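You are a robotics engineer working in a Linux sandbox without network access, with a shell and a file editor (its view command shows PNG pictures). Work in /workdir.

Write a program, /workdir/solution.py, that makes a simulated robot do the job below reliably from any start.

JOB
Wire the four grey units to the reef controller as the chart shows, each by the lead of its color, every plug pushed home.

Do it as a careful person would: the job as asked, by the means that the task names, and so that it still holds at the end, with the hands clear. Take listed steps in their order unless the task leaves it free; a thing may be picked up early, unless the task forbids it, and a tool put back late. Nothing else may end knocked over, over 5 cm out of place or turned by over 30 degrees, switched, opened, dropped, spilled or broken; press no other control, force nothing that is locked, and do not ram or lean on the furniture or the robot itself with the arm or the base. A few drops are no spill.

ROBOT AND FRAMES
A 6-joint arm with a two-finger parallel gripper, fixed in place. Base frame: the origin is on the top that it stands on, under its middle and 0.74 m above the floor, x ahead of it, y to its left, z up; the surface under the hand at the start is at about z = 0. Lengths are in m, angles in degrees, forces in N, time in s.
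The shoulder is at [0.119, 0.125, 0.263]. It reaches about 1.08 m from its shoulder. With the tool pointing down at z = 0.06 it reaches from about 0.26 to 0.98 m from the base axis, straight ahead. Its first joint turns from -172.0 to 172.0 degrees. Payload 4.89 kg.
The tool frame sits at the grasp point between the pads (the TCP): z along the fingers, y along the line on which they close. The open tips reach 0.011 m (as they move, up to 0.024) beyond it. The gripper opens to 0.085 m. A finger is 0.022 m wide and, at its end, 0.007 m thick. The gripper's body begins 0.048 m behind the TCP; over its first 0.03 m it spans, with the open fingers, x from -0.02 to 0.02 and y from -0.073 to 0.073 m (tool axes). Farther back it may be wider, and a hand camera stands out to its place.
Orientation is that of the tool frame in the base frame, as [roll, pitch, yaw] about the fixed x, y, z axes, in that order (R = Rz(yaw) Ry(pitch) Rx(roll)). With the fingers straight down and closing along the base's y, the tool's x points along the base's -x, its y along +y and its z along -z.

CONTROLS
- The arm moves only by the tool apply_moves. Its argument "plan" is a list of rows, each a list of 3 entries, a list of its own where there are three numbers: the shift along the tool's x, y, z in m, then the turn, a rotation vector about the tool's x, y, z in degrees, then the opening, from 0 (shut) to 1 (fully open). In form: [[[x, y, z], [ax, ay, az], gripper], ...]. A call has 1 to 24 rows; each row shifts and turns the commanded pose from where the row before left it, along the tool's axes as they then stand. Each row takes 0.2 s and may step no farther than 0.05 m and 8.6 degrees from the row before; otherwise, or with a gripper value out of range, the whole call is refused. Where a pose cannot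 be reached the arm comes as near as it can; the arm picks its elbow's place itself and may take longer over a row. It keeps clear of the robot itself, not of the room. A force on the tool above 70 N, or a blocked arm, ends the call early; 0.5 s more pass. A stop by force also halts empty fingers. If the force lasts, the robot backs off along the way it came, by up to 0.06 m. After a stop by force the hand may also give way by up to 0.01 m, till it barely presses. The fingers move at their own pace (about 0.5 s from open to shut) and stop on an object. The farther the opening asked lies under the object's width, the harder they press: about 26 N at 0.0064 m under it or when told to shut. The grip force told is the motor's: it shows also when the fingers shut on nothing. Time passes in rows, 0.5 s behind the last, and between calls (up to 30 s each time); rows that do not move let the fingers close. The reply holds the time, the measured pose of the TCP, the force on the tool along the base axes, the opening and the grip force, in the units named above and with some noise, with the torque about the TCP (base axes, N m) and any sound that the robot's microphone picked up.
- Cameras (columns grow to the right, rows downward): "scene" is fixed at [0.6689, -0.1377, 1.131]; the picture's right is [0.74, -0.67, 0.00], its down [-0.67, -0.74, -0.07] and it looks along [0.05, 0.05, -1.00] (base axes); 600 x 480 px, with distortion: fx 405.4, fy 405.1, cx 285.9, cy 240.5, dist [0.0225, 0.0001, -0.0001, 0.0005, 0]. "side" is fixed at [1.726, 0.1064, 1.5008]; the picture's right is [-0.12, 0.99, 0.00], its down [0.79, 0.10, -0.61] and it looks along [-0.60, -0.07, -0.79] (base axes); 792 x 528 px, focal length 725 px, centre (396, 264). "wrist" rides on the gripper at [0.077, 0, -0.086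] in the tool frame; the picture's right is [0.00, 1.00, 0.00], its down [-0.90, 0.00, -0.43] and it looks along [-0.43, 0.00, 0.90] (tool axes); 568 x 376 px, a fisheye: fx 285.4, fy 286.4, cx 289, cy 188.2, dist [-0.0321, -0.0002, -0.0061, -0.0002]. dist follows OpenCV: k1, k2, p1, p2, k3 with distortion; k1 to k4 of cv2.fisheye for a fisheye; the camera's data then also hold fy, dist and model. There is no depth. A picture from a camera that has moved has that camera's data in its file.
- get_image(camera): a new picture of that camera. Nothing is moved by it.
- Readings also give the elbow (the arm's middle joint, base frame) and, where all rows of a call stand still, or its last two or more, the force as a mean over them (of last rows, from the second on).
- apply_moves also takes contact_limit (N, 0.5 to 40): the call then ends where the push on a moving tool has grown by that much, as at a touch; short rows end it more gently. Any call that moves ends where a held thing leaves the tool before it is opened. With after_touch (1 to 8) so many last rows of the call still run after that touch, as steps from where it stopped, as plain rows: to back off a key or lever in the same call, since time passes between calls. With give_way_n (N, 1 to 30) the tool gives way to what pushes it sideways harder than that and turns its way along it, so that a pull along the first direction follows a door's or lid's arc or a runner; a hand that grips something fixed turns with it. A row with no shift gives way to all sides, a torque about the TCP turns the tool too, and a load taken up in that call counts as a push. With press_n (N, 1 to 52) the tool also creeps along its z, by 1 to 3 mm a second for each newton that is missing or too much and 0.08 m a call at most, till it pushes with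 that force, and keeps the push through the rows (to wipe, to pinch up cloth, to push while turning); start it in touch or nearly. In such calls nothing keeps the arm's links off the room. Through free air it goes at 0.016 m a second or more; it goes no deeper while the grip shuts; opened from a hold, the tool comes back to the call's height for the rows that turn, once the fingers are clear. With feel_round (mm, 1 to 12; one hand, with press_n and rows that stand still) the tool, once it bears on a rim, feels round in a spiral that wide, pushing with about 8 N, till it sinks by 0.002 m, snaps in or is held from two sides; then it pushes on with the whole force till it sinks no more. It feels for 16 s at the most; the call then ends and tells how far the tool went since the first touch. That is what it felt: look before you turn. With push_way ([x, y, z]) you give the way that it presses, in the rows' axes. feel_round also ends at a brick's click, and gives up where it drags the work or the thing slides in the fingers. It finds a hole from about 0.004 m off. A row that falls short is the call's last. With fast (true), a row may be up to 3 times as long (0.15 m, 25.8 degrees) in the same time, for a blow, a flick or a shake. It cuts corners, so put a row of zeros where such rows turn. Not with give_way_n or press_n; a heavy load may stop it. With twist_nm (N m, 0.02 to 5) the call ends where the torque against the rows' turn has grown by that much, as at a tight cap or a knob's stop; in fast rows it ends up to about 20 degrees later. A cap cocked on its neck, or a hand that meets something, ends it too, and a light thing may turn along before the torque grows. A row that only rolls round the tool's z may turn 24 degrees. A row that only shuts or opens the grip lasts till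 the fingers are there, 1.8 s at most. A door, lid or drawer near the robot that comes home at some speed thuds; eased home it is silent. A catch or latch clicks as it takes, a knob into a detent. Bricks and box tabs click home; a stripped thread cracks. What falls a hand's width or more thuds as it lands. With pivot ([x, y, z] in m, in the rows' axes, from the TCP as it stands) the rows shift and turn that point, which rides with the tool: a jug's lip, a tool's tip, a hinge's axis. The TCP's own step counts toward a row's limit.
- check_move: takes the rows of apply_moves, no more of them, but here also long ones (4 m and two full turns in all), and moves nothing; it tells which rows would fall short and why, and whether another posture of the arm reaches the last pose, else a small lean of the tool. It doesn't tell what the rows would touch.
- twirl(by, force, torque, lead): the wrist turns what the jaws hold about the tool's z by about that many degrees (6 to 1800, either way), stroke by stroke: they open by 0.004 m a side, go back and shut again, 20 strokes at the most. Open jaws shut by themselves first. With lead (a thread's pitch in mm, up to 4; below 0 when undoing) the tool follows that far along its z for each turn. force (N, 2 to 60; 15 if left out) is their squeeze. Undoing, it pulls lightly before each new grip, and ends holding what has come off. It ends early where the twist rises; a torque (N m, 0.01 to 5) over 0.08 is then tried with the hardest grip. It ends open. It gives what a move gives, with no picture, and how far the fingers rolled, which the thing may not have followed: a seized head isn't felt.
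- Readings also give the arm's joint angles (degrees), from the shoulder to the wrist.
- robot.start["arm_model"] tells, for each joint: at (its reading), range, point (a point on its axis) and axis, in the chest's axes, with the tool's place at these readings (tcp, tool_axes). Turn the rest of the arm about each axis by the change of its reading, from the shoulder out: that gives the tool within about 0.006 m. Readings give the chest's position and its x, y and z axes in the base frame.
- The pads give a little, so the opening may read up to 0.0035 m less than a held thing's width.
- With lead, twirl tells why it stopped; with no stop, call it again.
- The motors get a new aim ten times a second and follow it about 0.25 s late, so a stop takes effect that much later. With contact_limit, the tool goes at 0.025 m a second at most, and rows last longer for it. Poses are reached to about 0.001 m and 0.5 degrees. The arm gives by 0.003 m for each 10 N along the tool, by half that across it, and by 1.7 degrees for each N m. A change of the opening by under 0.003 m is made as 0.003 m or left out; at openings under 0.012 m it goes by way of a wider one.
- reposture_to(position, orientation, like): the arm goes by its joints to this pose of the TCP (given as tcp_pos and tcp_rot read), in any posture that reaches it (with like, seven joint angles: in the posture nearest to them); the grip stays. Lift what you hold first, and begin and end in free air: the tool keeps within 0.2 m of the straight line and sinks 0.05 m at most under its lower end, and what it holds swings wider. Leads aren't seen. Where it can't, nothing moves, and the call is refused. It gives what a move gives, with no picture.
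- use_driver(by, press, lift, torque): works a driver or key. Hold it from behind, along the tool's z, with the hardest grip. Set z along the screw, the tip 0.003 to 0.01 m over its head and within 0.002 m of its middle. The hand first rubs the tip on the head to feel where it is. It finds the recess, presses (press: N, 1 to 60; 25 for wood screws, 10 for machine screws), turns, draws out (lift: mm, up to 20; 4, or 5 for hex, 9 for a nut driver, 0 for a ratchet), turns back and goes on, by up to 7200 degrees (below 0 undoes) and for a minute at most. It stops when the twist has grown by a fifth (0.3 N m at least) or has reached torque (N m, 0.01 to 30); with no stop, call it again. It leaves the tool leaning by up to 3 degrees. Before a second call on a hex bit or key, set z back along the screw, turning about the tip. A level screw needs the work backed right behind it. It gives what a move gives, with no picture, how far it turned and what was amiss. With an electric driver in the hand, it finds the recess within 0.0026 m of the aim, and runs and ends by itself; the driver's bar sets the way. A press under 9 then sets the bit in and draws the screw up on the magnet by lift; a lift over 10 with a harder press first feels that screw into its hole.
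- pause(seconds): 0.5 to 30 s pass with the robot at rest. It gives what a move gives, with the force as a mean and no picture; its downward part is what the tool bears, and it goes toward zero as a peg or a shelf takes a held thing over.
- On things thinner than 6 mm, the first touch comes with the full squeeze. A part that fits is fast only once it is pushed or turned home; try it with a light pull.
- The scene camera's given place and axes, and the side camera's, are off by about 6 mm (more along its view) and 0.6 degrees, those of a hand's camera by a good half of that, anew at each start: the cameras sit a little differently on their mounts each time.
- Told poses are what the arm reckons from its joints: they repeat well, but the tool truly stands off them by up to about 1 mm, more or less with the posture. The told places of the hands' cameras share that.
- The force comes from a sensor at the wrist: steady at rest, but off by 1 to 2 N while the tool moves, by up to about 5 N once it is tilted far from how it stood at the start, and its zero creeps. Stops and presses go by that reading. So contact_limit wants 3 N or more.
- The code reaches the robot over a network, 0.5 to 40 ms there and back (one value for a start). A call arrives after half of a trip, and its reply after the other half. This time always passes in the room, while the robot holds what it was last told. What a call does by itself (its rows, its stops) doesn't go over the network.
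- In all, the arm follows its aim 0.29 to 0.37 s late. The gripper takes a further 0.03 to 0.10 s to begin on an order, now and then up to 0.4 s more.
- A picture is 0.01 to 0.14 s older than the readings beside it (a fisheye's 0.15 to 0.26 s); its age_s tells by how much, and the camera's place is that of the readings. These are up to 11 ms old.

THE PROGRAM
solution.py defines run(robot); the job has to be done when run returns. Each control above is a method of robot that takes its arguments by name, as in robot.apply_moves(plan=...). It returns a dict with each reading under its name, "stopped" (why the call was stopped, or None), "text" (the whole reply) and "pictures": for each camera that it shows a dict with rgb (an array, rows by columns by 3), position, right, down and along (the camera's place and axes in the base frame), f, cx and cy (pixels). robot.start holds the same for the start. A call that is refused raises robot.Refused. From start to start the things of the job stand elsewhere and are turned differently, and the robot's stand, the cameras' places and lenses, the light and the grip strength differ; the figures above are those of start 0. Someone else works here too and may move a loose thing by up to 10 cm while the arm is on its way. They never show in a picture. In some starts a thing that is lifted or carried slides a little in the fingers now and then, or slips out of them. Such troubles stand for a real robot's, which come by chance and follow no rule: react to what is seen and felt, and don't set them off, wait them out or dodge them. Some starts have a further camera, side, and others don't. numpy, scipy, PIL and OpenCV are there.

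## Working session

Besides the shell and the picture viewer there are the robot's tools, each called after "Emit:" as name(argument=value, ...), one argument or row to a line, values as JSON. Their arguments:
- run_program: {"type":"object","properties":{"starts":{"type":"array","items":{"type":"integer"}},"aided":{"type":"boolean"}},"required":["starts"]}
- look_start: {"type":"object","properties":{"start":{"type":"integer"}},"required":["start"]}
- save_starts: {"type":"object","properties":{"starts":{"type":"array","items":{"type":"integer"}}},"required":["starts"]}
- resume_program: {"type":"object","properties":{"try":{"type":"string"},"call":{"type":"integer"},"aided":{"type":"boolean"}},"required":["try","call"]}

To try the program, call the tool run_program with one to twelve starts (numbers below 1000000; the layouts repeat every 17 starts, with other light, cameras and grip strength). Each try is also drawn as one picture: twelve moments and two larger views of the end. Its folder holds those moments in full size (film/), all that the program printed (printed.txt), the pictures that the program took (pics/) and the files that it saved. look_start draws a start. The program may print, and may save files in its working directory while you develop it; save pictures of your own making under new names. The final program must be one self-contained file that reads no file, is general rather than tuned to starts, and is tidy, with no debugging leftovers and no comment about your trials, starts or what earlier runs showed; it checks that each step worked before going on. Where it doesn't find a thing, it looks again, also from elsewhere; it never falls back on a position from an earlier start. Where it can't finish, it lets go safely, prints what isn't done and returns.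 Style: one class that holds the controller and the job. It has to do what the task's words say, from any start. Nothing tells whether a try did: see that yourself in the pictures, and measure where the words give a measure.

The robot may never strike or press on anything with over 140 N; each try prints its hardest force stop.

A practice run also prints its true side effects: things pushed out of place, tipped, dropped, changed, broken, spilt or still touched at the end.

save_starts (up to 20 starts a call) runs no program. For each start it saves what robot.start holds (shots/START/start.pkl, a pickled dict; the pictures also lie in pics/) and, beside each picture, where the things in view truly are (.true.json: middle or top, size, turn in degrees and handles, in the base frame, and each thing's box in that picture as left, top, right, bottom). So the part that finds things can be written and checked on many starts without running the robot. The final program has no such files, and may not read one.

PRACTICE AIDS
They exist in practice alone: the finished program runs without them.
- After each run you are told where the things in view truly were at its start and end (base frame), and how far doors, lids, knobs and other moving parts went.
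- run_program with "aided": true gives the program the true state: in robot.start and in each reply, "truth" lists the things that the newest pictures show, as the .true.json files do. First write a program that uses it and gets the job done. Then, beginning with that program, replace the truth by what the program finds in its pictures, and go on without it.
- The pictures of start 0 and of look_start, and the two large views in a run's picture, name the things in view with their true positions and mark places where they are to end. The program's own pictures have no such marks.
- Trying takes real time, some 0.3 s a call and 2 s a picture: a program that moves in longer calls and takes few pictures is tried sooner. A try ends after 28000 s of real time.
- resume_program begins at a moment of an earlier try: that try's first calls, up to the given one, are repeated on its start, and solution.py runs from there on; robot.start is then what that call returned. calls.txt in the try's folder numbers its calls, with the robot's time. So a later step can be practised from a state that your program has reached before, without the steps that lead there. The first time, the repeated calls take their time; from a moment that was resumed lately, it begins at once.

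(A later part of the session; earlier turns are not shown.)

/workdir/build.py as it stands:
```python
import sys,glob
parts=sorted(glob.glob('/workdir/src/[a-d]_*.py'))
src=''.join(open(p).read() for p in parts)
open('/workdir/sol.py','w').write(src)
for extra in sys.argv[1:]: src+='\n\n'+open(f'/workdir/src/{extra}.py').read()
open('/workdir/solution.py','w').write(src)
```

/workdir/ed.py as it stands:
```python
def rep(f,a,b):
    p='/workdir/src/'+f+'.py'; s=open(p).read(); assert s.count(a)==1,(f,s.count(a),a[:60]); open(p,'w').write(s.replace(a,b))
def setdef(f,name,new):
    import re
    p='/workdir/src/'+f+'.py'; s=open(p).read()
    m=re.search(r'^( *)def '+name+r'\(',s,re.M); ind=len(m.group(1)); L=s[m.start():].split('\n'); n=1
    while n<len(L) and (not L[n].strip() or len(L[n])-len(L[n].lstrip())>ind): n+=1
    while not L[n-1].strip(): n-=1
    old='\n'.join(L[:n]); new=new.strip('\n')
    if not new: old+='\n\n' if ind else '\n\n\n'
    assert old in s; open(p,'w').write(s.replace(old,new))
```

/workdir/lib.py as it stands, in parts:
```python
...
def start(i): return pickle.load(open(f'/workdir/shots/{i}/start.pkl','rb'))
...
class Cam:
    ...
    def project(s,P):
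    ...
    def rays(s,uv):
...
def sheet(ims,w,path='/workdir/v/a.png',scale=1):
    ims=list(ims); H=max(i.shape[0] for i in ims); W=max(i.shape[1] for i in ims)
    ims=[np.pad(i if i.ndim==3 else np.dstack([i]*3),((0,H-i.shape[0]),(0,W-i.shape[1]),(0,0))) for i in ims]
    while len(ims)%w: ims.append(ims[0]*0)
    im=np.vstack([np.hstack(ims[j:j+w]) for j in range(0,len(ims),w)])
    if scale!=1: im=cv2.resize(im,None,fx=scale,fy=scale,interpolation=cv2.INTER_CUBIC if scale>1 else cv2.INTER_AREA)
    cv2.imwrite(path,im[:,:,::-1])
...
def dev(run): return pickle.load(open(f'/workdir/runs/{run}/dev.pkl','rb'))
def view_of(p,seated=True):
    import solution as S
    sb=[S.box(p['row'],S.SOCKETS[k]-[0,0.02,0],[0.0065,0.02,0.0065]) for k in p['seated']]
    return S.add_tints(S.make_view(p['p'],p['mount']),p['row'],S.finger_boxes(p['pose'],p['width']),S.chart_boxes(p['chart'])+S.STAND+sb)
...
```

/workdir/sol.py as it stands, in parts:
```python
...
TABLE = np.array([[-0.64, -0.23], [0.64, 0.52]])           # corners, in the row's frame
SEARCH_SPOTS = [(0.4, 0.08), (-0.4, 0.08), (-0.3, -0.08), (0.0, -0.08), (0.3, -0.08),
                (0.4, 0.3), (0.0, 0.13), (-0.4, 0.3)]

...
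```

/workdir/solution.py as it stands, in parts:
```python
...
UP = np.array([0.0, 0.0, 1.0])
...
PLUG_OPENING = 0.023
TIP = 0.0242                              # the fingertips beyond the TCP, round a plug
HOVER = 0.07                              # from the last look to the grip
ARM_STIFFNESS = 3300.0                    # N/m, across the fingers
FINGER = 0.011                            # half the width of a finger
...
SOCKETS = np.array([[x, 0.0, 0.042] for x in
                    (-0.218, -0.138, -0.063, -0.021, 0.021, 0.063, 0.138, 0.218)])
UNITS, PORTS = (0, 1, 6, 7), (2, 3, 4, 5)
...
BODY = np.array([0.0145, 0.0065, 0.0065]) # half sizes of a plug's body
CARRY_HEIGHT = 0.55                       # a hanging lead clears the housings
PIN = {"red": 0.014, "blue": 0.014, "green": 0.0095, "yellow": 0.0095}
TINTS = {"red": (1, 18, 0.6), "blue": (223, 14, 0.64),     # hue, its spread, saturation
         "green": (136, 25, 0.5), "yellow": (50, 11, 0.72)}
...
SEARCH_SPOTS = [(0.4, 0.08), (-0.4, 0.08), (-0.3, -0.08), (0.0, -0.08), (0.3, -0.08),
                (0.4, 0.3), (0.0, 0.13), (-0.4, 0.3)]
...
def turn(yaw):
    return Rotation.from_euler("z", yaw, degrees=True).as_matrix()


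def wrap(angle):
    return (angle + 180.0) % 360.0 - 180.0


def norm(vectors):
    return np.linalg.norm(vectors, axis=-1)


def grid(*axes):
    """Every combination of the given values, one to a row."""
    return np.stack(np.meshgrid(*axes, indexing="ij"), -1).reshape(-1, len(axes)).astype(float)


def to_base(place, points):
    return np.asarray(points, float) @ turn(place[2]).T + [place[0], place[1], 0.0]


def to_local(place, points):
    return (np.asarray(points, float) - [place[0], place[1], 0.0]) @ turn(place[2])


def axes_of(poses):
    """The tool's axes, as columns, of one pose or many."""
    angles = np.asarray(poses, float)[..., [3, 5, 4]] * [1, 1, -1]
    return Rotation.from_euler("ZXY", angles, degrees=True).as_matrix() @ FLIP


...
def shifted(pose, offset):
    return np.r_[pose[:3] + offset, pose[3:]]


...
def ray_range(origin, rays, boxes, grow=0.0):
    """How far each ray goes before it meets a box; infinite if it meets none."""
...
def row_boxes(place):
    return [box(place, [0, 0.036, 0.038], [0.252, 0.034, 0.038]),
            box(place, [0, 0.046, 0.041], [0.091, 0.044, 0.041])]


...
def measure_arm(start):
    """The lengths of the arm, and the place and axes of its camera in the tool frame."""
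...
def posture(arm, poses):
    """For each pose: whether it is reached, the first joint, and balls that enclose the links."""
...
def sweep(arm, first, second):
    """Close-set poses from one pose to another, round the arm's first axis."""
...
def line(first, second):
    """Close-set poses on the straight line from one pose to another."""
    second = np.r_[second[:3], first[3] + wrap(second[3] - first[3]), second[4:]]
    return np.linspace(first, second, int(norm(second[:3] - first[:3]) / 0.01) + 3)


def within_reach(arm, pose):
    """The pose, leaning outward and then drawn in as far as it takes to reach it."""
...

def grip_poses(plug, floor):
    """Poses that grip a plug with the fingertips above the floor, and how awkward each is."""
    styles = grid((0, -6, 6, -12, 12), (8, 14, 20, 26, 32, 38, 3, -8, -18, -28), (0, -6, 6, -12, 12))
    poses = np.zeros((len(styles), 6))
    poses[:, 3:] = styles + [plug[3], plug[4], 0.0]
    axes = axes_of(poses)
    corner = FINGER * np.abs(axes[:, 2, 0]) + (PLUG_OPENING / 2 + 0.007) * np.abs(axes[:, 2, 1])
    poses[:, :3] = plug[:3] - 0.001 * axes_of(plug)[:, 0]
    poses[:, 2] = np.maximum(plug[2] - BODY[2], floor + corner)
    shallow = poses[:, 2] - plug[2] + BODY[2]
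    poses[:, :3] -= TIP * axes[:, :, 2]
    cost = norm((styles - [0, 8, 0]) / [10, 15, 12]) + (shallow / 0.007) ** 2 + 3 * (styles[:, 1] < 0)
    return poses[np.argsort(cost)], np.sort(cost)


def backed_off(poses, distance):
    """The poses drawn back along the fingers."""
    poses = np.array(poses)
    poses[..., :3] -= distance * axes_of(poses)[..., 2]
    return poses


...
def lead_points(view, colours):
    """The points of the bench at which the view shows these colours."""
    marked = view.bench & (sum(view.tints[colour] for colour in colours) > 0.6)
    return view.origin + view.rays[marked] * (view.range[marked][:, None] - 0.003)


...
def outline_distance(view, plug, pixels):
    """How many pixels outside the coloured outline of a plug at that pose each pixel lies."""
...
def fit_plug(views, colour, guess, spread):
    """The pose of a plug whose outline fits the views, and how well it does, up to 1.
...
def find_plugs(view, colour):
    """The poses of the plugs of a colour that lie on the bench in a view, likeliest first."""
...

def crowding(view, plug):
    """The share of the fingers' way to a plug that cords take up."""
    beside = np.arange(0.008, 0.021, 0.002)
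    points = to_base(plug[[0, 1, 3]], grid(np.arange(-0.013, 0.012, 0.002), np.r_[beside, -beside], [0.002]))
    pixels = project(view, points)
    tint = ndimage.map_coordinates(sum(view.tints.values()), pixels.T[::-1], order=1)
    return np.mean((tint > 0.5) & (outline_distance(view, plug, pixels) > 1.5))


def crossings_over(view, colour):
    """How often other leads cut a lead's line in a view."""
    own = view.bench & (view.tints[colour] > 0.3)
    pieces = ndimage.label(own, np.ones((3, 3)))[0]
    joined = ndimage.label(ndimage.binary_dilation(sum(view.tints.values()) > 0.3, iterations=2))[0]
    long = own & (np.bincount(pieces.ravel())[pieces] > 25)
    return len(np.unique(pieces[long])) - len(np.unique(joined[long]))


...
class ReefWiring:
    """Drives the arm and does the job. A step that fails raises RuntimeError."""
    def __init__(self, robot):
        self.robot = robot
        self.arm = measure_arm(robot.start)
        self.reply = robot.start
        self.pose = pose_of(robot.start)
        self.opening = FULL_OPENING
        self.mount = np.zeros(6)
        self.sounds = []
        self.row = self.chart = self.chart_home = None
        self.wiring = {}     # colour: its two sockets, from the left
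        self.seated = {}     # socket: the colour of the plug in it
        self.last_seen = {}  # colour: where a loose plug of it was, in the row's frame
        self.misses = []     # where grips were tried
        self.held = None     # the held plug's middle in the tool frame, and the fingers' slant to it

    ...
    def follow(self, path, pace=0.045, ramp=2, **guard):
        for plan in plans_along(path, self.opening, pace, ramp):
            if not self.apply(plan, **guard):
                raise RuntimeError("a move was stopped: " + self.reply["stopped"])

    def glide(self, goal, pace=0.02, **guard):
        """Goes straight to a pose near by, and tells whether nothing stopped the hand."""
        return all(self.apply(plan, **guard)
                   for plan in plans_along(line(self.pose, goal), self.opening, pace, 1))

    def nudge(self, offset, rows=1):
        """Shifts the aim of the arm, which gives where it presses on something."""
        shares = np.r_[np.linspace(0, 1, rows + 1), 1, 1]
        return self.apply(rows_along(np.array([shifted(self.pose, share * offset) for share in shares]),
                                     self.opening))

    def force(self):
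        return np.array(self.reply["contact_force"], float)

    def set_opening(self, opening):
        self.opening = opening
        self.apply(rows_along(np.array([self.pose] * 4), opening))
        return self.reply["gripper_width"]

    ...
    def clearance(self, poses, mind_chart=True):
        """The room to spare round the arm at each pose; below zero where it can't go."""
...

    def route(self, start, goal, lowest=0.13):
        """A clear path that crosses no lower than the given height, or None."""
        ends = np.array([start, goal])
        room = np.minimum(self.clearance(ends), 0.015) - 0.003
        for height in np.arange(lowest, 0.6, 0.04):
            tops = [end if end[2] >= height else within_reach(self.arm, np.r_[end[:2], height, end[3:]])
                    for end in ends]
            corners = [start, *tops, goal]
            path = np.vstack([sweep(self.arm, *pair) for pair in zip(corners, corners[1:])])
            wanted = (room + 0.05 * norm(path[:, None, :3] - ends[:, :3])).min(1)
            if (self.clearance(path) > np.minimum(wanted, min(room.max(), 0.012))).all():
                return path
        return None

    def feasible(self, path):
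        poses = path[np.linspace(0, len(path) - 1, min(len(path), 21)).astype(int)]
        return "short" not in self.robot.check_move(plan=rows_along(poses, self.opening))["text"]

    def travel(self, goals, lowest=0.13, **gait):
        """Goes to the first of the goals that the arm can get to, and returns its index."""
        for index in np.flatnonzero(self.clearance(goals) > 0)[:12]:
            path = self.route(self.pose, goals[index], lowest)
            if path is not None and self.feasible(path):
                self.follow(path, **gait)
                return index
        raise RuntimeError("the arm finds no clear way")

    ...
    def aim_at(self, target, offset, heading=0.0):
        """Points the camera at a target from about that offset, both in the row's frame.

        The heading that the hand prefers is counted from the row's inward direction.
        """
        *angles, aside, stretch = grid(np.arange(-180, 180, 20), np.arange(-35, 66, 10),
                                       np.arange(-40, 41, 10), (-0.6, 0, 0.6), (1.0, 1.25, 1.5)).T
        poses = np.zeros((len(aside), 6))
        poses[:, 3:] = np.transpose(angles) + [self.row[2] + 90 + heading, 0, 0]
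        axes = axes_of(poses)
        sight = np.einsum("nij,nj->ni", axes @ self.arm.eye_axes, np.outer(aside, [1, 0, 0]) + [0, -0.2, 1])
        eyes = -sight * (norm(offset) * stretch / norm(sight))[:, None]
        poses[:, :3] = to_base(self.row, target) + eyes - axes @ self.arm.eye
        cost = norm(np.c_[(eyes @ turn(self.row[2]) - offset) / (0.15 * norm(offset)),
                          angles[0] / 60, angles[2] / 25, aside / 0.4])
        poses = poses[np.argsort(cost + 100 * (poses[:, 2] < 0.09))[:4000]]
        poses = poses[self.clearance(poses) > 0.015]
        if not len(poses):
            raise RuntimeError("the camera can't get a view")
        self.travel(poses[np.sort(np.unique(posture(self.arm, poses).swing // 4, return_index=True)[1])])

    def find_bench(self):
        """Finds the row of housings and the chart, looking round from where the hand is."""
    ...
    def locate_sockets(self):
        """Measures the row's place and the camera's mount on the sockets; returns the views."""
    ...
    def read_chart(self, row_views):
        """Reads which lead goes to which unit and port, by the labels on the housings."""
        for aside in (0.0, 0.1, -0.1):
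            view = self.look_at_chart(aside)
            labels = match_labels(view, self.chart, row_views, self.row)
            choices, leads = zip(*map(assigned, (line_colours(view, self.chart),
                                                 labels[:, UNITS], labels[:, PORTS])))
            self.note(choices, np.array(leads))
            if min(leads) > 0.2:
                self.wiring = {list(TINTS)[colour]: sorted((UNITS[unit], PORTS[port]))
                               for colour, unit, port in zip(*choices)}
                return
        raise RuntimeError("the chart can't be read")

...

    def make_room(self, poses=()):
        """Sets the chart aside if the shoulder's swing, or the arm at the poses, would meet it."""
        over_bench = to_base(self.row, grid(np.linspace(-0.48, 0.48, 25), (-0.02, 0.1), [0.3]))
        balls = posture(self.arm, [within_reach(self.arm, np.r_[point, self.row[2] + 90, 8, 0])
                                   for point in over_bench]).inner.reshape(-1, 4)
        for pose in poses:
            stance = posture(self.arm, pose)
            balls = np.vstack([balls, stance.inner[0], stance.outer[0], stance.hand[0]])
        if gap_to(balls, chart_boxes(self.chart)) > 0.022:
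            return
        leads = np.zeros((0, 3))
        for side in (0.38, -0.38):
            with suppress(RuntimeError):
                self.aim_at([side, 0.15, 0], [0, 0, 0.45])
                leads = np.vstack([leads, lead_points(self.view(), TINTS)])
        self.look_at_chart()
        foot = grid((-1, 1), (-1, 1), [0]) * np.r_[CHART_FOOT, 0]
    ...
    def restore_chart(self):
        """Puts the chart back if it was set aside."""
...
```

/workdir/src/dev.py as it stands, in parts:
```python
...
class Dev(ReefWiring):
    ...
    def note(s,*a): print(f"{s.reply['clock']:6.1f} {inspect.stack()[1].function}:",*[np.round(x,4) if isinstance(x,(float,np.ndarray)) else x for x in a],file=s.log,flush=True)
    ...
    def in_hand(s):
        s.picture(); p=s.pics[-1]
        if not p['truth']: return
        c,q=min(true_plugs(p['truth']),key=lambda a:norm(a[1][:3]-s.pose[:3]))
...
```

```bash
cd /workdir && cat > /tmp/e.py <<'E'
import sys; sys.path.insert(0,'/workdir')
from ed import *
setdef('b_arm','grip_poses','''
def lowered(thing, styles, floor):
    """Poses with the fingertips round a thing, down to its underside but above the floor.

    A style is a heading, pitch and roll against the thing. Also gives the height of the tips.
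    """
    poses = np.c_[np.tile(thing[:3], (len(styles), 1)), styles + thing[3:]]
    axes = axes_of(poses)
    corner = FINGER * np.abs(axes[:, 2, 0]) + (PLUG_OPENING / 2 + 0.007) * np.abs(axes[:, 2, 1])
    poses[:, 2] = heights = np.maximum(thing[2] - BODY[2], floor + corner)
    return backed_off(poses, TIP), heights


def grip_poses(plug, floor):
    """Poses that grip a plug, best first, and how awkward each is."""
    styles = grid((0, -6, 6, -12, 12), (8, 14, 20, 26, 32, 38, 3, -8, -18, -28), (0, -6, 6, -12, 12))
    poses, heights = lowered(plug, styles, floor)
    shallow = heights - plug[2] + BODY[2]
    cost = norm((styles - [0, 8, 0]) / [10, 15, 12]) + (shallow / 0.007) ** 2 + 3 * (styles[:, 1] < 0)
    order = [index for index in np.argsort(cost) if shallow[index] < 0.0105]
    return poses[order], cost[order]
''')
setdef('c_plugs','crowding','''
def finger_room(view, plug):
    """The pose by a plug where the fingers get lowest, and the height of what lies under them."""
    span = np.arange(-0.03, 0.0305, 0.001)
    points = grid(span, span, [0.0])
    pixels = project(view, plug[:3] + points @ turn(plug[3]).T - 0.002 * UP)
    tint = ndimage.map_coordinates(sum(view.tints.values()), pixels.T[::-1], order=1)
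    taken = ((tint > 0.5) & (outline_distance(view, plug, pixels) > 1.5)).reshape(len(span), -1)
    thick = ndimage.binary_opening(taken, cv2.getStructuringElement(cv2.MORPH_ELLIPSE, (9, 9)))
    heights = np.where(thick, 2 * BODY[2], CORD * taken).ravel()
    shifts = grid((-0.001, 0.002), (0.0, -0.0025, 0.0025), [0.0])
    floors = [np.sort(heights[(np.abs(points - shift) < [FINGER + 0.001, PLUG_OPENING / 2 + 0.008, 1]).all(1)
                              & (np.abs(points[:, 1]) > 0.0075)])[-8] for shift in shifts]
    return shifted(plug, axes_of(plug) @ shifts[np.argmin(floors)]), min(floors)


def cord_spots(view, colour):
    """Poses, both ways round, along a lead's cord where it lies straight, level and alone."""
    own, every = lead_points(view, [colour]), lead_points(view, TINTS)
    spots = []
    for point in own[np.unique(own // 0.01, axis=0, return_index=True)[1]]:
        near = every[norm(every - point) < 0.02]
        if len(near) > 10:
            _, spread, ways = np.linalg.svd((near - near.mean(0)) / len(near) ** 0.5, full_matrices=False)
            if spread[0] > 0.009 and spread[1] < 0.0022 and abs(ways[0, 2]) < 0.3:
                heading = np.degrees(np.arctan2(ways[0, 1], ways[0, 0]))
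                spots += [np.r_[near.mean(0), heading + about, 0, 0] for about in (0, 180)]
    return spots
''')
setdef('c_plugs','crossings_over','''
def covered(view, colour):
    """How many pixels of a lead's cord other leads hide in a view."""
    own = (view.tints[colour] * view.bench).astype(np.float32)
    bridged = own
    for angle in np.arange(12) * np.pi / 12:
        x, y = round(7 * np.cos(angle)), round(7 * np.sin(angle))
        stroke = cv2.line(np.zeros((15, 15), np.uint8), (7 - x, 7 - y), (7 + x, 7 + y), 1)
        bridged = np.maximum(bridged, cv2.morphologyEx(own, cv2.MORPH_CLOSE, stroke))
    return (bridged * (sum(view.tints.values()) - view.tints[colour])).sum()
''')
rep('a_head','CARRY_HEIGHT = ','CORD = 0.0033                             # its thickness\nCARRY_HEIGHT = ')
rep('d_2setup','''    def make_room(self, poses=()):
        """Sets the chart aside if the shoulder's swing, or the arm at the poses, would meet it."""''','''    def make_room(self):
        """Sets the chart aside if the shoulder would meet it as the arm swings along the bench."""''')
rep('d_2setup','''        for pose in poses:
            stance = posture(self.arm, pose)
            balls = np.vstack([balls, stance.inner[0], stance.outer[0], stance.hand[0]])
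''','')
rep('d_1move','''        self.wiring = {}     # colour: its two sockets, from the left''','''        self.wiring = {}     # colour: the sockets of its port and its unit''')
rep('d_1move','''# where grips were tried''','''# where grips have failed since the last good one''')
rep('d_2setup','sorted((UNITS[unit], PORTS[port]))','(PORTS[port], UNITS[unit])')
E
python /tmp/e.py
cat > src/d_3job.py <<'E'

    # ------------------------------------------------- taking up a lead

    def grips_for(self, view, plug):
        """The clear grips of a plug, best first, and how awkward each is."""
        ground = max(0.0, plug[2] + 0.011 - ray_range(plug[:3] + 0.01 * UP, -UP, row_boxes(self.row)))
        middle, floor = finger_room(view, plug)
        poses, costs = grip_poses(middle, ground + floor + 0.0013)
        clear = self.approachable(poses)
        return poses[clear], costs[clear]

    def sightings(self, view, colour):
        """What a view shows of a lead, each plug or else just the cord, with the trouble of taking it."""
        cord, plugs = lead_points(view, [colour]), find_plugs(view, colour)
        if len(cord) < 60:
            return []
        found = [SimpleNamespace(colour=colour, plug=None, rest=np.median(cord, 0), trouble=100 + 1 / len(cord))]
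        port, unit = self.wiring[colour]
        for plug in plugs:
            self.last_seen[colour] = to_local(self.row, plug[:3])
            rest = next((other[:3] for other in plugs if other is not plug), found[0].rest)
            reversed_loop = ((rest - plug[:3]) @ axes_of(plug)[:, 1] > 0) != (unit > port)
            misses = sum(norm(miss - plug[:3]) < 0.015 for miss in self.misses)
            trouble = (min(self.grips_for(view, plug)[1], default=HOPELESS) + 0.4 * reversed_loop
                       + min(covered(view, colour), 3) + HOPELESS * (misses / 2) ** 2)
            self.note(colour, to_local(self.row, plug[:3]), round(wrap(plug[3] - self.row[2] - 90)), round(covered(view, colour), 1), trouble)
            found.append(SimpleNamespace(colour=colour, plug=plug, rest=rest, trouble=trouble))
        return found

    def choose_plug(self, colours):
        """Searches the bench for loose plugs of these colours, and returns the best sighting."""
        found = []
        for x, y, *_ in [self.last_seen[colour] for colour in colours if colour in self.last_seen] + SEARCH_SPOTS:
            with suppress(RuntimeError):
                self.aim_at([x, y, 0], [0, -0.04, 0.3 if abs(x) < 0.3 and y < 0 else 0.4])
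                view = self.view()
                found += [sighting for colour in colours for sighting in self.sightings(view, colour)]
            if any(sighting.plug is not None for sighting in found):
                break
        if not found:
            raise RuntimeError("no loose lead is in sight")
        return min(found, key=lambda sighting: sighting.trouble)

    def measure_plug(self, colour, plug):
        """Measures a plug from two sides, ending above it. Returns its pose and its grips."""
        for side in (1, -1, 0.6):
            spot, about = to_local(self.row, plug[:3]), plug[3] - self.row[2]
            aside = 0.08 * turn(about)[:, 1]
            from_row = spot - [np.clip(spot[0], -0.1, 0.1), 0.04, 0]
            self.aim_at(spot, side * np.sign(aside @ from_row) * aside + 0.21 * UP, about - 90)
            first = self.view()
            plug = min(find_plugs(first, colour), key=lambda seen: norm(seen[:3] - plug[:3]), default=plug)
            self.travel(backed_off(self.grips_for(first, plug)[0], HOVER), lowest=0.1)
            second = self.view()
            fitted, score = fit_plug([first, second], colour, plug, [0.004, 0.004, 0.006, 8, 12, 0])
            self.note(colour, to_local(self.row, fitted[:3]), fitted[3:], score, finger_room(second, fitted)[1])
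            if score > 0.75:
                if fitted[2] < BODY[2] + 0.002 and abs(fitted[4]) < 4:
                    fitted[[2, 4]] = BODY[2], 0.0
                return fitted, self.grips_for(second, fitted)[0]
        raise RuntimeError(f"the {colour} plug can't be made out")

    def pick(self, colour, thing, grips, thickness):
        """Grips a plug or a cord at the given pose."""
        grip = grips[self.travel(backed_off(grips, HOVER), lowest=0.07)]
        self.follow(line(self.pose, backed_off(grip, 0.03)), pace=0.02, ramp=1)
        if not self.glide(grip, pace=0.003, contact_limit=6):
            self.glide(shifted(self.pose, 0.0015 * UP))
        middle = (thing[:3] - self.pose[:3]) @ axes_of(self.pose) * [1, 0, 1]
        slant = self.pose[4] - thing[4]
        width = self.set_opening(0.0)
        self.note(colour, grip[3:] - thing[3:], (self.pose - grip)[:3] * 1000, middle * 1000, width, self.force())
        if abs(width - thickness) > 0.0025:
            raise RuntimeError(f"the {colour} lead wasn't gripped")
        self.held = SimpleNamespace(colour=colour, middle=middle, slant=slant)
        self.misses.clear()

    def pinch_cord(self, sighting):
        """Takes a lead whose plug can't be gripped by its cord, a little behind that plug."""
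        end = sighting.rest if sighting.plug is None else sighting.plug[:3]
        styles = grid([0], (0, 12, -12, 24, -24, 36), (0, -6, 6))

        def grips(spot):
            poses = lowered(spot, styles, spot[2] - 0.0022)[0]
            return poses[self.approachable(poses)]

        def trouble(spot):
            crowded = self.misses + [self.seat_of(socket)[:3] for socket in self.seated]
            return (norm(spot[:3] + 0.07 * axes_of(spot)[:, 0] - end)
                    + sum(max(0.0, 0.2 - 2.5 * norm(point - spot[:3])) for point in crowded))

        def best(rank):
            for spot in sorted(cord_spots(self.view(), sighting.colour), key=rank):
                if len(grips(spot)):
                    return spot
            raise RuntimeError(f"the {sighting.colour} lead can't be gripped where it lies")

        self.aim_at(to_local(self.row, end), [0, -0.04, 0.3])
        rough = best(trouble)
        self.misses.append(rough[:3])
        self.travel(backed_off(grips(rough), HOVER), lowest=0.1)
        exact = best(lambda spot: norm(spot[:3] - rough[:3]) + abs(wrap(spot[3] - rough[3])) / 1000)
        self.note(to_local(self.row, end), to_local(self.row, rough[:3]), to_local(self.row, exact[:3]))
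        self.pick(sighting.colour, exact, grips(exact), CORD)

    # -------------------------------------------------- carrying a lead

    def hand_for(self, thing):
        """The pose of the hand that puts what it holds at a pose."""
        pose = thing + [0, 0, 0, 0, self.held.slant, 0]
        return shifted(pose, -axes_of(pose) @ self.held.middle)

    def hand_at(self, x, y, z, heading=0.0):
        """The same for a point of the row's frame, with a heading from the inward direction."""
        return self.hand_for(np.r_[to_base(self.row, [x, y, z]), self.row[2] + 90 + heading, 0, 0])

    def landing(self, colour):
        """The x in front of the row where a lead's loose plug lies clear of the others."""
        near = SOCKETS[self.open_sockets(colour)[-1], 0]
        xs = near + np.arange(-0.06, 0.061, 0.005)
        room = np.abs(xs[:, None] - SOCKETS[list(self.seated), 0]).min(1, initial=0.07)
        return xs[(room - 0.1 * np.abs(xs - near)).argmax()]

    def carry(self, corners, pace):
        """Takes the hanging lead smoothly through the poses, and tells whether there was a way."""
        corners = [self.pose, *corners]
        path = np.vstack([sweep(self.arm, *pair) for pair in zip(corners, corners[1:])])
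        leaning = np.array([within_reach(self.arm, pose) for pose in path])
        path = np.vstack([path[:1], ndimage.uniform_filter1d(leaning, 5, 0, mode="nearest"), leaning[-1:]])
        room = self.clearance(path)
        if room.min() < min(room[0], 0.003) - 0.003 or not self.feasible(path):
            return False
        self.follow(path, pace, ramp=6)
        return True

    def bring_lead(self, rest, above, descent):
        """Lifts a whole lead clear over the rest of it, takes it to a pose and lowers it from there."""
        self.follow(line(self.pose, backed_off(self.pose, HOVER)), pace=0.02)
        over = np.r_[(self.pose[:2] + rest[:2]) / 2, above[2], self.pose[3], self.held.slant, 0]
        if not any(self.carry([shifted(over, share * (above - over)[:3])], 0.035) for share in (0, 0.2, 0.4, 0.7)):
            raise RuntimeError("the lead can't be lifted")
        if not (self.carry([above], 0.03) and self.carry(descent, 0.025)):
            raise RuntimeError("the lead can't be brought to the front")

    def lay_out(self, sighting):
        """Lays a lead along the front of the row by its cord, so that a plug comes to lie free."""
        self.pinch_cord(sighting)
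        x = self.landing(sighting.colour)
        side = np.sign(x)
        ends = np.array([self.hand_at(x - 0.06 * side, -0.1, 0.03, -about * side) for about in (80, 55)])
        if len(self.open_sockets(sighting.colour)) == 2:
            end, back = ends[np.argmax(self.clearance(ends) > 0)], -side * turn(self.row[2])[:, 0]
            self.bring_lead(sighting.rest, shifted(end, 0.12 * back + (CARRY_HEIGHT - 0.05) * UP),
                            [shifted(end, 0.1 * back + 0.2 * UP), shifted(end, 0.06 * UP)])
        self.travel(ends, lowest=0.12, contact_limit=6)
        self.let_go()

    def lay_down(self):
        """Lays what the fingers still hold in front of the row if it can, and lets go."""
        if self.holding():
            x = np.clip(to_local(self.row, self.pose[:3])[0], -0.25, 0.25)
            with suppress(RuntimeError):
                self.travel([self.hand_at(x, y, 0.04) for y in (-0.085, -0.11)], lowest=0.105, contact_limit=6)
        self.let_go()

    def holding(self):
        return self.held is not None and self.reply["gripper_width"] > 0.0008

    def let_go(self):
        """Lowers what the fingers hold till it rests, opens them and draws back."""
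        if self.held:
            self.last_seen[self.held.colour] = to_local(self.row, self.pose[:3])
        if self.holding():
            down = line(self.pose, np.r_[self.pose[:2], TIP + 0.004, self.pose[3:]])
            clear = np.cumprod(self.clearance(down) > -0.003).sum()
            self.glide(down[max(clear - 1, 0)], contact_limit=4)
        self.release()

    def release(self):
        self.held = None
        self.set_opening(PLUG_OPENING)
        if self.pose[2] < 0.13 and self.clearance(backed_off(self.pose, 0.05)) > 0:
            self.glide(backed_off(self.pose, 0.05))

    # ------------------------------------------------------- plugging in

    def open_sockets(self, colour):
        return [socket for socket in self.wiring[colour] if socket not in self.seated]

    def seat_of(self, socket):
        """The pose of a plug that is home in a socket."""
        return np.r_[to_base(self.row, SOCKETS[socket] - [0, BODY[0], 0]), self.row[2] + 90, 0, 0]

    def heard(self, word, since):
        return any(word in sound for sound in self.sounds[since:])

    def push_home(self, home):
        """Pushes the held plug on toward its home. Tells whether it snapped in."""
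        inward, pin = turn(self.row[2])[:, 1], PIN[self.held.colour]
        rest, since = self.force(), len(self.sounds)
        self.nudge((home - self.pose)[:3] - inward * (pin - 0.001), rows=2)
        for _ in range(20):
            push, short = (rest - self.force()) @ inward, (home - self.pose)[:3] @ inward
            self.note(round(short * 1000, 1), (self.force() - rest) @ turn(self.row[2]), np.array(self.reply["torque"]) @ turn(self.row[2]))
            limit = 14 if short > pin - 0.003 else 52   # on the rim, or in the hole
            if self.heard("snap", since) or push > limit or short < -0.008 or not self.nudge(0.0025 * inward):
                break
        self.nudge(-inward * max((rest - self.force()) @ inward - 1, 0) / ARM_STIFFNESS)
        return self.heard("snap", since)

    def plug_in(self, socket):
        """Puts the held plug into a socket, feeling above and below for the hole if need be."""
        colour, home = self.held.colour, self.hand_for(self.seat_of(socket))
        if self.held.slant < 0:
            raise RuntimeError("the fingers lean toward the housing, so the plug needs a new grip")
        before = -turn(self.row[2])[:, 1] * (PIN[colour] + 0.007)
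        self.travel([shifted(home, 1.3 * before)], lowest=0.1, contact_limit=8)
        self.note("inhand", self.in_hand())
        for rise in (0.0, 0.0035, -0.0035, 0.007, -0.007):
            if self.reply["gripper_width"] < 0.009:
                raise RuntimeError("the plug slipped out")
            self.glide(shifted(home, before + rise * UP))
            if self.push_home(shifted(home, rise * UP)):
                self.release()
                self.seated[socket] = colour
                return
            self.nudge(before, rows=3)
        raise RuntimeError("the plug didn't go home")

    def inspect(self):
        """Looks at every seated plug. Forgets those that are gone, and redoes one that stands out."""
        for x in (-0.17, 0.0, 0.17):
            near = [socket for socket in self.seated if abs(SOCKETS[socket, 0] - x) < 0.08]
            if not near:
                continue
            self.aim_at([x, -0.02, SOCKETS[0, 2]], [0, -0.02, 0.2])
            view = self.view()
            level = view.origin + view.rays * ((SOCKETS[0, 2] - view.origin[2]) / view.rays[..., 2:])
            view.known &= to_local(self.row, level)[..., 1] < -0.002   # the glossy fronts mirror the plugs
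            for socket in near:
                colour, seat = self.seated[socket], self.seat_of(socket)
                plug, score = fit_plug([view], colour, seat, [0.004, 0.001, 0, 2, 0, 0])
                out = (seat - plug)[:3] @ axes_of(seat)[:, 0]
                self.note(socket, colour, out * 1000, score)
                if score < 0.5 or out > 0.0033:
                    del self.seated[socket]
                    self.last_seen[colour] = SOCKETS[socket] - [0, 0.06, 0]
                if score >= 0.5 and out > 0.0033:
                    self.pick(colour, plug, self.grips_for(view, plug)[0], 2 * BODY[1])
                    self.nudge(-0.025 * axes_of(seat)[:, 0], rows=10)
                    self.plug_in(socket)

    # ------------------------------------------------------------ the job

    def wire_one_plug(self):
        """Seats the loose plug of a lead that is half done, or else the first plug of another."""
        sighting = self.choose_plug([colour for colour in self.wiring if len(self.open_sockets(colour)) == 1]
                                    or [colour for colour in self.wiring if self.open_sockets(colour)])
        if sighting.trouble >= HOPELESS:
            self.lay_out(sighting)
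            return
        colour, sockets = sighting.colour, self.open_sockets(sighting.colour)
        self.misses.append(sighting.plug[:3])
        self.pick(colour, *self.measure_plug(colour, sighting.plug), 2 * BODY[1])
        if len(sockets) == 2:
            self.last_seen[colour] = self.landing(colour), -0.08
            curl = np.sign((sighting.rest - self.pose[:3]) @ axes_of(self.pose)[:, 1])
            x = self.landing(colour) - 0.015 * curl
            self.note("landing", self.landing(colour), curl)
            self.bring_lead(sighting.rest, self.hand_at(x, -0.012, CARRY_HEIGHT),
                            [self.hand_at(x, -0.025, 0.22), self.hand_at(SOCKETS[sockets[0], 0], -0.05, 0.09)])
        else:
            self.follow(line(self.pose, backed_off(self.pose, HOVER)), contact_limit=8)
        self.plug_in(sockets[0])

    def wire_all(self):
        """Seats plug after plug; all are looked over at the end, and whenever one was heard to pop."""
        inspected = 0
        for _ in range(36):
            try:
                if len(self.seated) == len(SOCKETS) or self.heard("pop", inspected):
                    inspected = len(self.sounds)
                    self.inspect()
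                    if len(self.seated) == len(SOCKETS):
                        return
                self.wire_one_plug()
            except RuntimeError as setback:
                self.note("SETBACK", setback)
                self.lay_down()

    def run(self):
        try:
            self.find_bench()
            self.make_room()
            self.read_chart(self.locate_sockets())
            self.wire_all()
        except RuntimeError as setback:
            print("Stopped:", setback)
        self.restore_chart()
        if self.chart_home is not None:
            print("Not done: the chart isn't back in its place")
        for colour in TINTS:
            if colour not in self.wiring or self.open_sockets(colour):
                print(f"Not done: the {colour} lead isn't plugged in at both ends")


def run(robot):
    ReefWiring(robot).run()
E
cat > /tmp/e.py <<'E'
import sys; sys.path.insert(0,'/workdir')
from ed import *
rep('a_head','PIN = {','HOPELESS = 20.0                           # the trouble of a plug that can\'t be gripped\nPIN = {')
rep('d_1move','''    def route(self''','''    def approachable(self, grips):
        """Which of the grips the hand can come down to along its fingers."""
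        if not len(grips):
            return np.zeros(0, bool)
        return np.all([self.clearance(backed_off(grips, away)) > 0.001 for away in (0, HOVER / 2, HOVER)], 0)

    def route(self''')
rep('d_1move','''        for index in np.flatnonzero(self.clearance(goals) > 0)[:12]:''','''        for index in np.flatnonzero(self.clearance(goals) > 0)[:12] if len(goals) else ():''')
rep('d_1move','''        if not len(poses):
            raise RuntimeError("the camera can't get a view")
''','''        if not len(poses):
            raise RuntimeError("the camera can't get a view")
''')
E
python /tmp/e.py; python build.py dev full; cat > t22.py <<'E'
from solution import *
import lib,time,scipy
print(scipy.__version__, np.__version__)
for f in (lambda: axes_of(np.zeros((0,6))).shape, lambda: backed_off(np.zeros((0,6)),0.1).shape, lambda: posture(measure_arm(lib.start(0)),np.zeros((0,6))).outer.shape):
    try: print(f())
    except Exception as e: print('ERR',e)
class Rb: pass
ims=[]
for s in (0,1,3,6,8,12):
    D=lib.dev(f'012_start{s}'); r=Rb(); r.start=D['start']; j=ReefWiring(r); j.note=lambda *a:print('   ',*a); j.wiring=dict(red=(3,0),blue=(5,1),green=(2,6),yellow=(4,7))
    done=set()
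    for k,p in enumerate(D['pics']):
        if 'choose_plug' not in p['tag'] or len(p['seated'])%2: continue
        j.row,j.chart,j.seated=p['row'],p['chart'],p['seated']
        side=to_local(j.row,p['pose'][:3])[0]>0; cs=['blue','yellow'] if side else ['red','green']
        if (side in done or any(c in j.seated.values() for c in cs)) and not (s==3 and k==20): continue
        done.add(side); v=lib.view_of(p); print(s,k)
        t=time.time()
        for c in cs: j.sightings(v,c)
        im=v.rgb.copy()
        ims.append(im[:300,130:450])
lib.sheet(ims,5)
E
python t22.py
```

```text
1.16.1 2.3.5
(0, 3, 3)
(0, 6)
(0, 33, 4)
0 13
    blue [0.3926 0.1366 0.0065] -4 0.0 0.16753776144738858
    blue [0.3387 0.1402 0.0064] -4 0.0 0.5687366777944943
    yellow [0.4469 0.0586 0.0066] 12 0.0 6.073963373417517
    yellow [0.3098 0.0297 0.0066] 13 0.0 0.7504625077469824
0 29
    red [-0.3096  0.0496  0.0065] -3 0.0 0.9029670022222878
    red [-0.4492  0.0591  0.0065] -2 0.0 0.5626275441398744
    green [-0.2811  0.1633  0.0064] -22 0.0 1.1339622149647797
    green [-0.3314  0.183   0.0064] -21 0.0 1.3378460139073458
1 13
    blue [0.3448 0.2364 0.0067] -5 0.0 20.4
    blue [0.3988 0.2312 0.0067] -5 0.0 0.14721734122835894
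    yellow [0.4454 0.0837 0.0067] -17 0.0 0.5383326962557674
    yellow [0.3114 0.124  0.0067] -16 0.0 0.7189686257147476
1 30
    red [-0.3115  0.1398  0.0067] -15 0.4 0.5794217516990854
    red [-0.4475  0.173   0.0067] -13 0.4 1.52881874697694
    green [-0.3896  0.054   0.0066] 10 4.5 3.1539180099335953
    green [-0.3361  0.0632  0.0066] 9 4.5 4.151842149673196
3 12
    blue [0.3906 0.0275 0.0065] 35 0.0 0.1597879089858955
    blue [0.3398 0.0175 0.0065] 32 0.0 0.5632079649641895
    yellow [0.4299 0.1408 0.0067] 10 1.2 1.7504419593918912
    yellow [0.292  0.1166 0.0066] 11 1.2 1.3539911835048632
3 20
    blue [0.2973 0.1269 0.0066] 19 0.0 20.4
    blue [0.3202 0.1262 0.0067] -14 0.0 20.0
3 25
    red [-0.43    0.0691  0.0065] 8 0.8 1.3660772649326525
    red [-0.2898  0.0851  0.0066] 8 0.8 2.3994754676946184
    green [-0.3304  0.1608  0.0065] 5 0.1 1.4273501237723454
    green [-0.2807  0.1659  0.0065] 2 0.1 1.8205076361749746
6 9
    blue [0.3919 0.09   0.0067] -2 0.0 0.13669304142093258
    blue [0.3375 0.0913 0.0067] 0 0.0 0.5372455796003922
    yellow [0.4309 0.0713 0.0067] -22 0.0 0.5608713356589583
    yellow [0.3001 0.1222 0.0066] -20 0.0 0.1701434648069555
6 26
    red [-0.3233  0.0102  0.0067] -20 0.0 0.13737717593104262
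    red [-0.4559  0.0545  0.0067] -18 0.0 1.1117938609001774
    green [-0.4161  0.1415  0.0066] -20 0.0 0.1521274297468591
    green [-0.3655  0.1223  0.0066] -21 0.0 0.5527804240630745
8 9
    blue [0.3233 0.2412 0.0066] 37 0.0 1.62805464939767
    blue [0.3668 0.2731 0.0066] 36 0.0 2.6054866351483836
    yellow [0.4549 0.0377 0.0067] 3 0.0 0.54149222470698
    yellow [0.3149 0.0281 0.0066] 5 0.0 0.15175962081691488
8 26
    red [-0.4278  0.0606  0.0066] 4 0.0 6.927905727292754
    red [-0.2877  0.0691  0.0067] 3 0.0 5.098468835675231
    green [-0.3847  0.2581  0.0066] 32 0.0 0.15940268184568537
    green [-0.339   0.2868  0.0066] 31 0.0 1.972588391454686
12 12
    blue [0.4024 0.0364 0.0066] 30 1.9 2.0810863220261884
    blue [0.3561 0.0084 0.0066] 32 1.9 2.475989927102731
    yellow [0.4452 0.1219 0.0068] 4 0.0 0.5390014287039718
    yellow [0.3056 0.11   0.0067] 6 0.0 0.14762236609604407
12 20
    red [-0.3086  0.1182  0.0066] 31 0.0 0.5485962364237851
    red [-0.1867  0.188   0.0067] 29 0.0 0.6888610961716317
    green [-0.3304  0.0361  0.0064] -14 0.0 0.5670473014227957
    green [-0.3829  0.0496  0.0065] -13 0.0 0.15933296158098312
```

View /workdir/v/a.png

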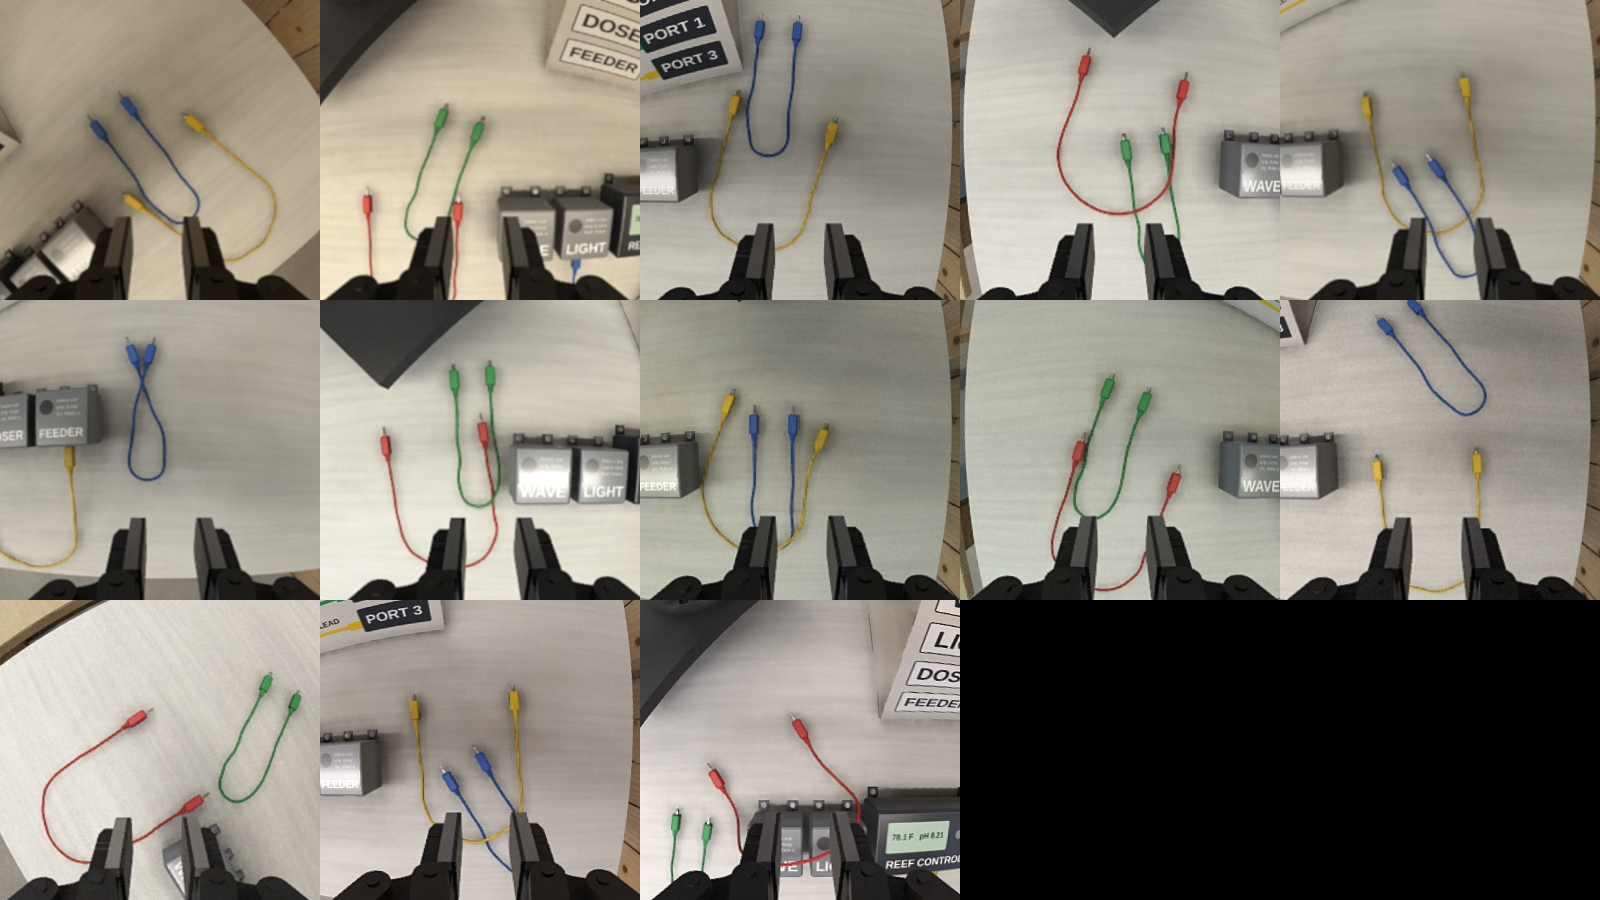

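```bash
cd /workdir && cat > /tmp/e.py <<'E'
import sys; sys.path.insert(0,'/workdir')
from ed import *
rep('d_1move','''        if not len(grips):
            return np.zeros(0, bool)
''','')
rep('d_1move',' if len(goals) else ():',':')
rep('d_1move','''        if not len(poses):
            raise RuntimeError("the camera can't get a view")
''','')
rep('d_3job','''self.aim_at([x, y, 0], [0, -0.04, 0.3 if abs(x) < 0.3 and y < 0 else 0.4])''','''if abs(x) < 0.3:
                    self.aim_at([x, y, 0], [0, -0.04, 0.3 if y < 0 else 0.4])
                else:
                    self.aim_at([x, y, 0], [0, 0, 0.38], -70 * np.sign(x))''')
rep('d_3job','min(covered(view, colour), 3)','min(2 * covered(view, colour), 3)')
rep('a_head','''[(0.4, 0.08), (-0.4, 0.08), (-0.3, -0.08), (0.0, -0.08), (0.3, -0.08),
                (0.4, 0.3), (0.0, 0.13), (-0.4, 0.3)]''','''[(0.37, 0.08), (-0.37, 0.08), (-0.18, -0.1), (0.18, -0.1), (0.15, 0.13), (-0.15, 0.13),
                (-0.33, 0.3), (-0.52, 0.05), (0.52, 0.05), (0.33, 0.3)]''')
E
python /tmp/e.py; python build.py dev full
```

```text
(no output)
```

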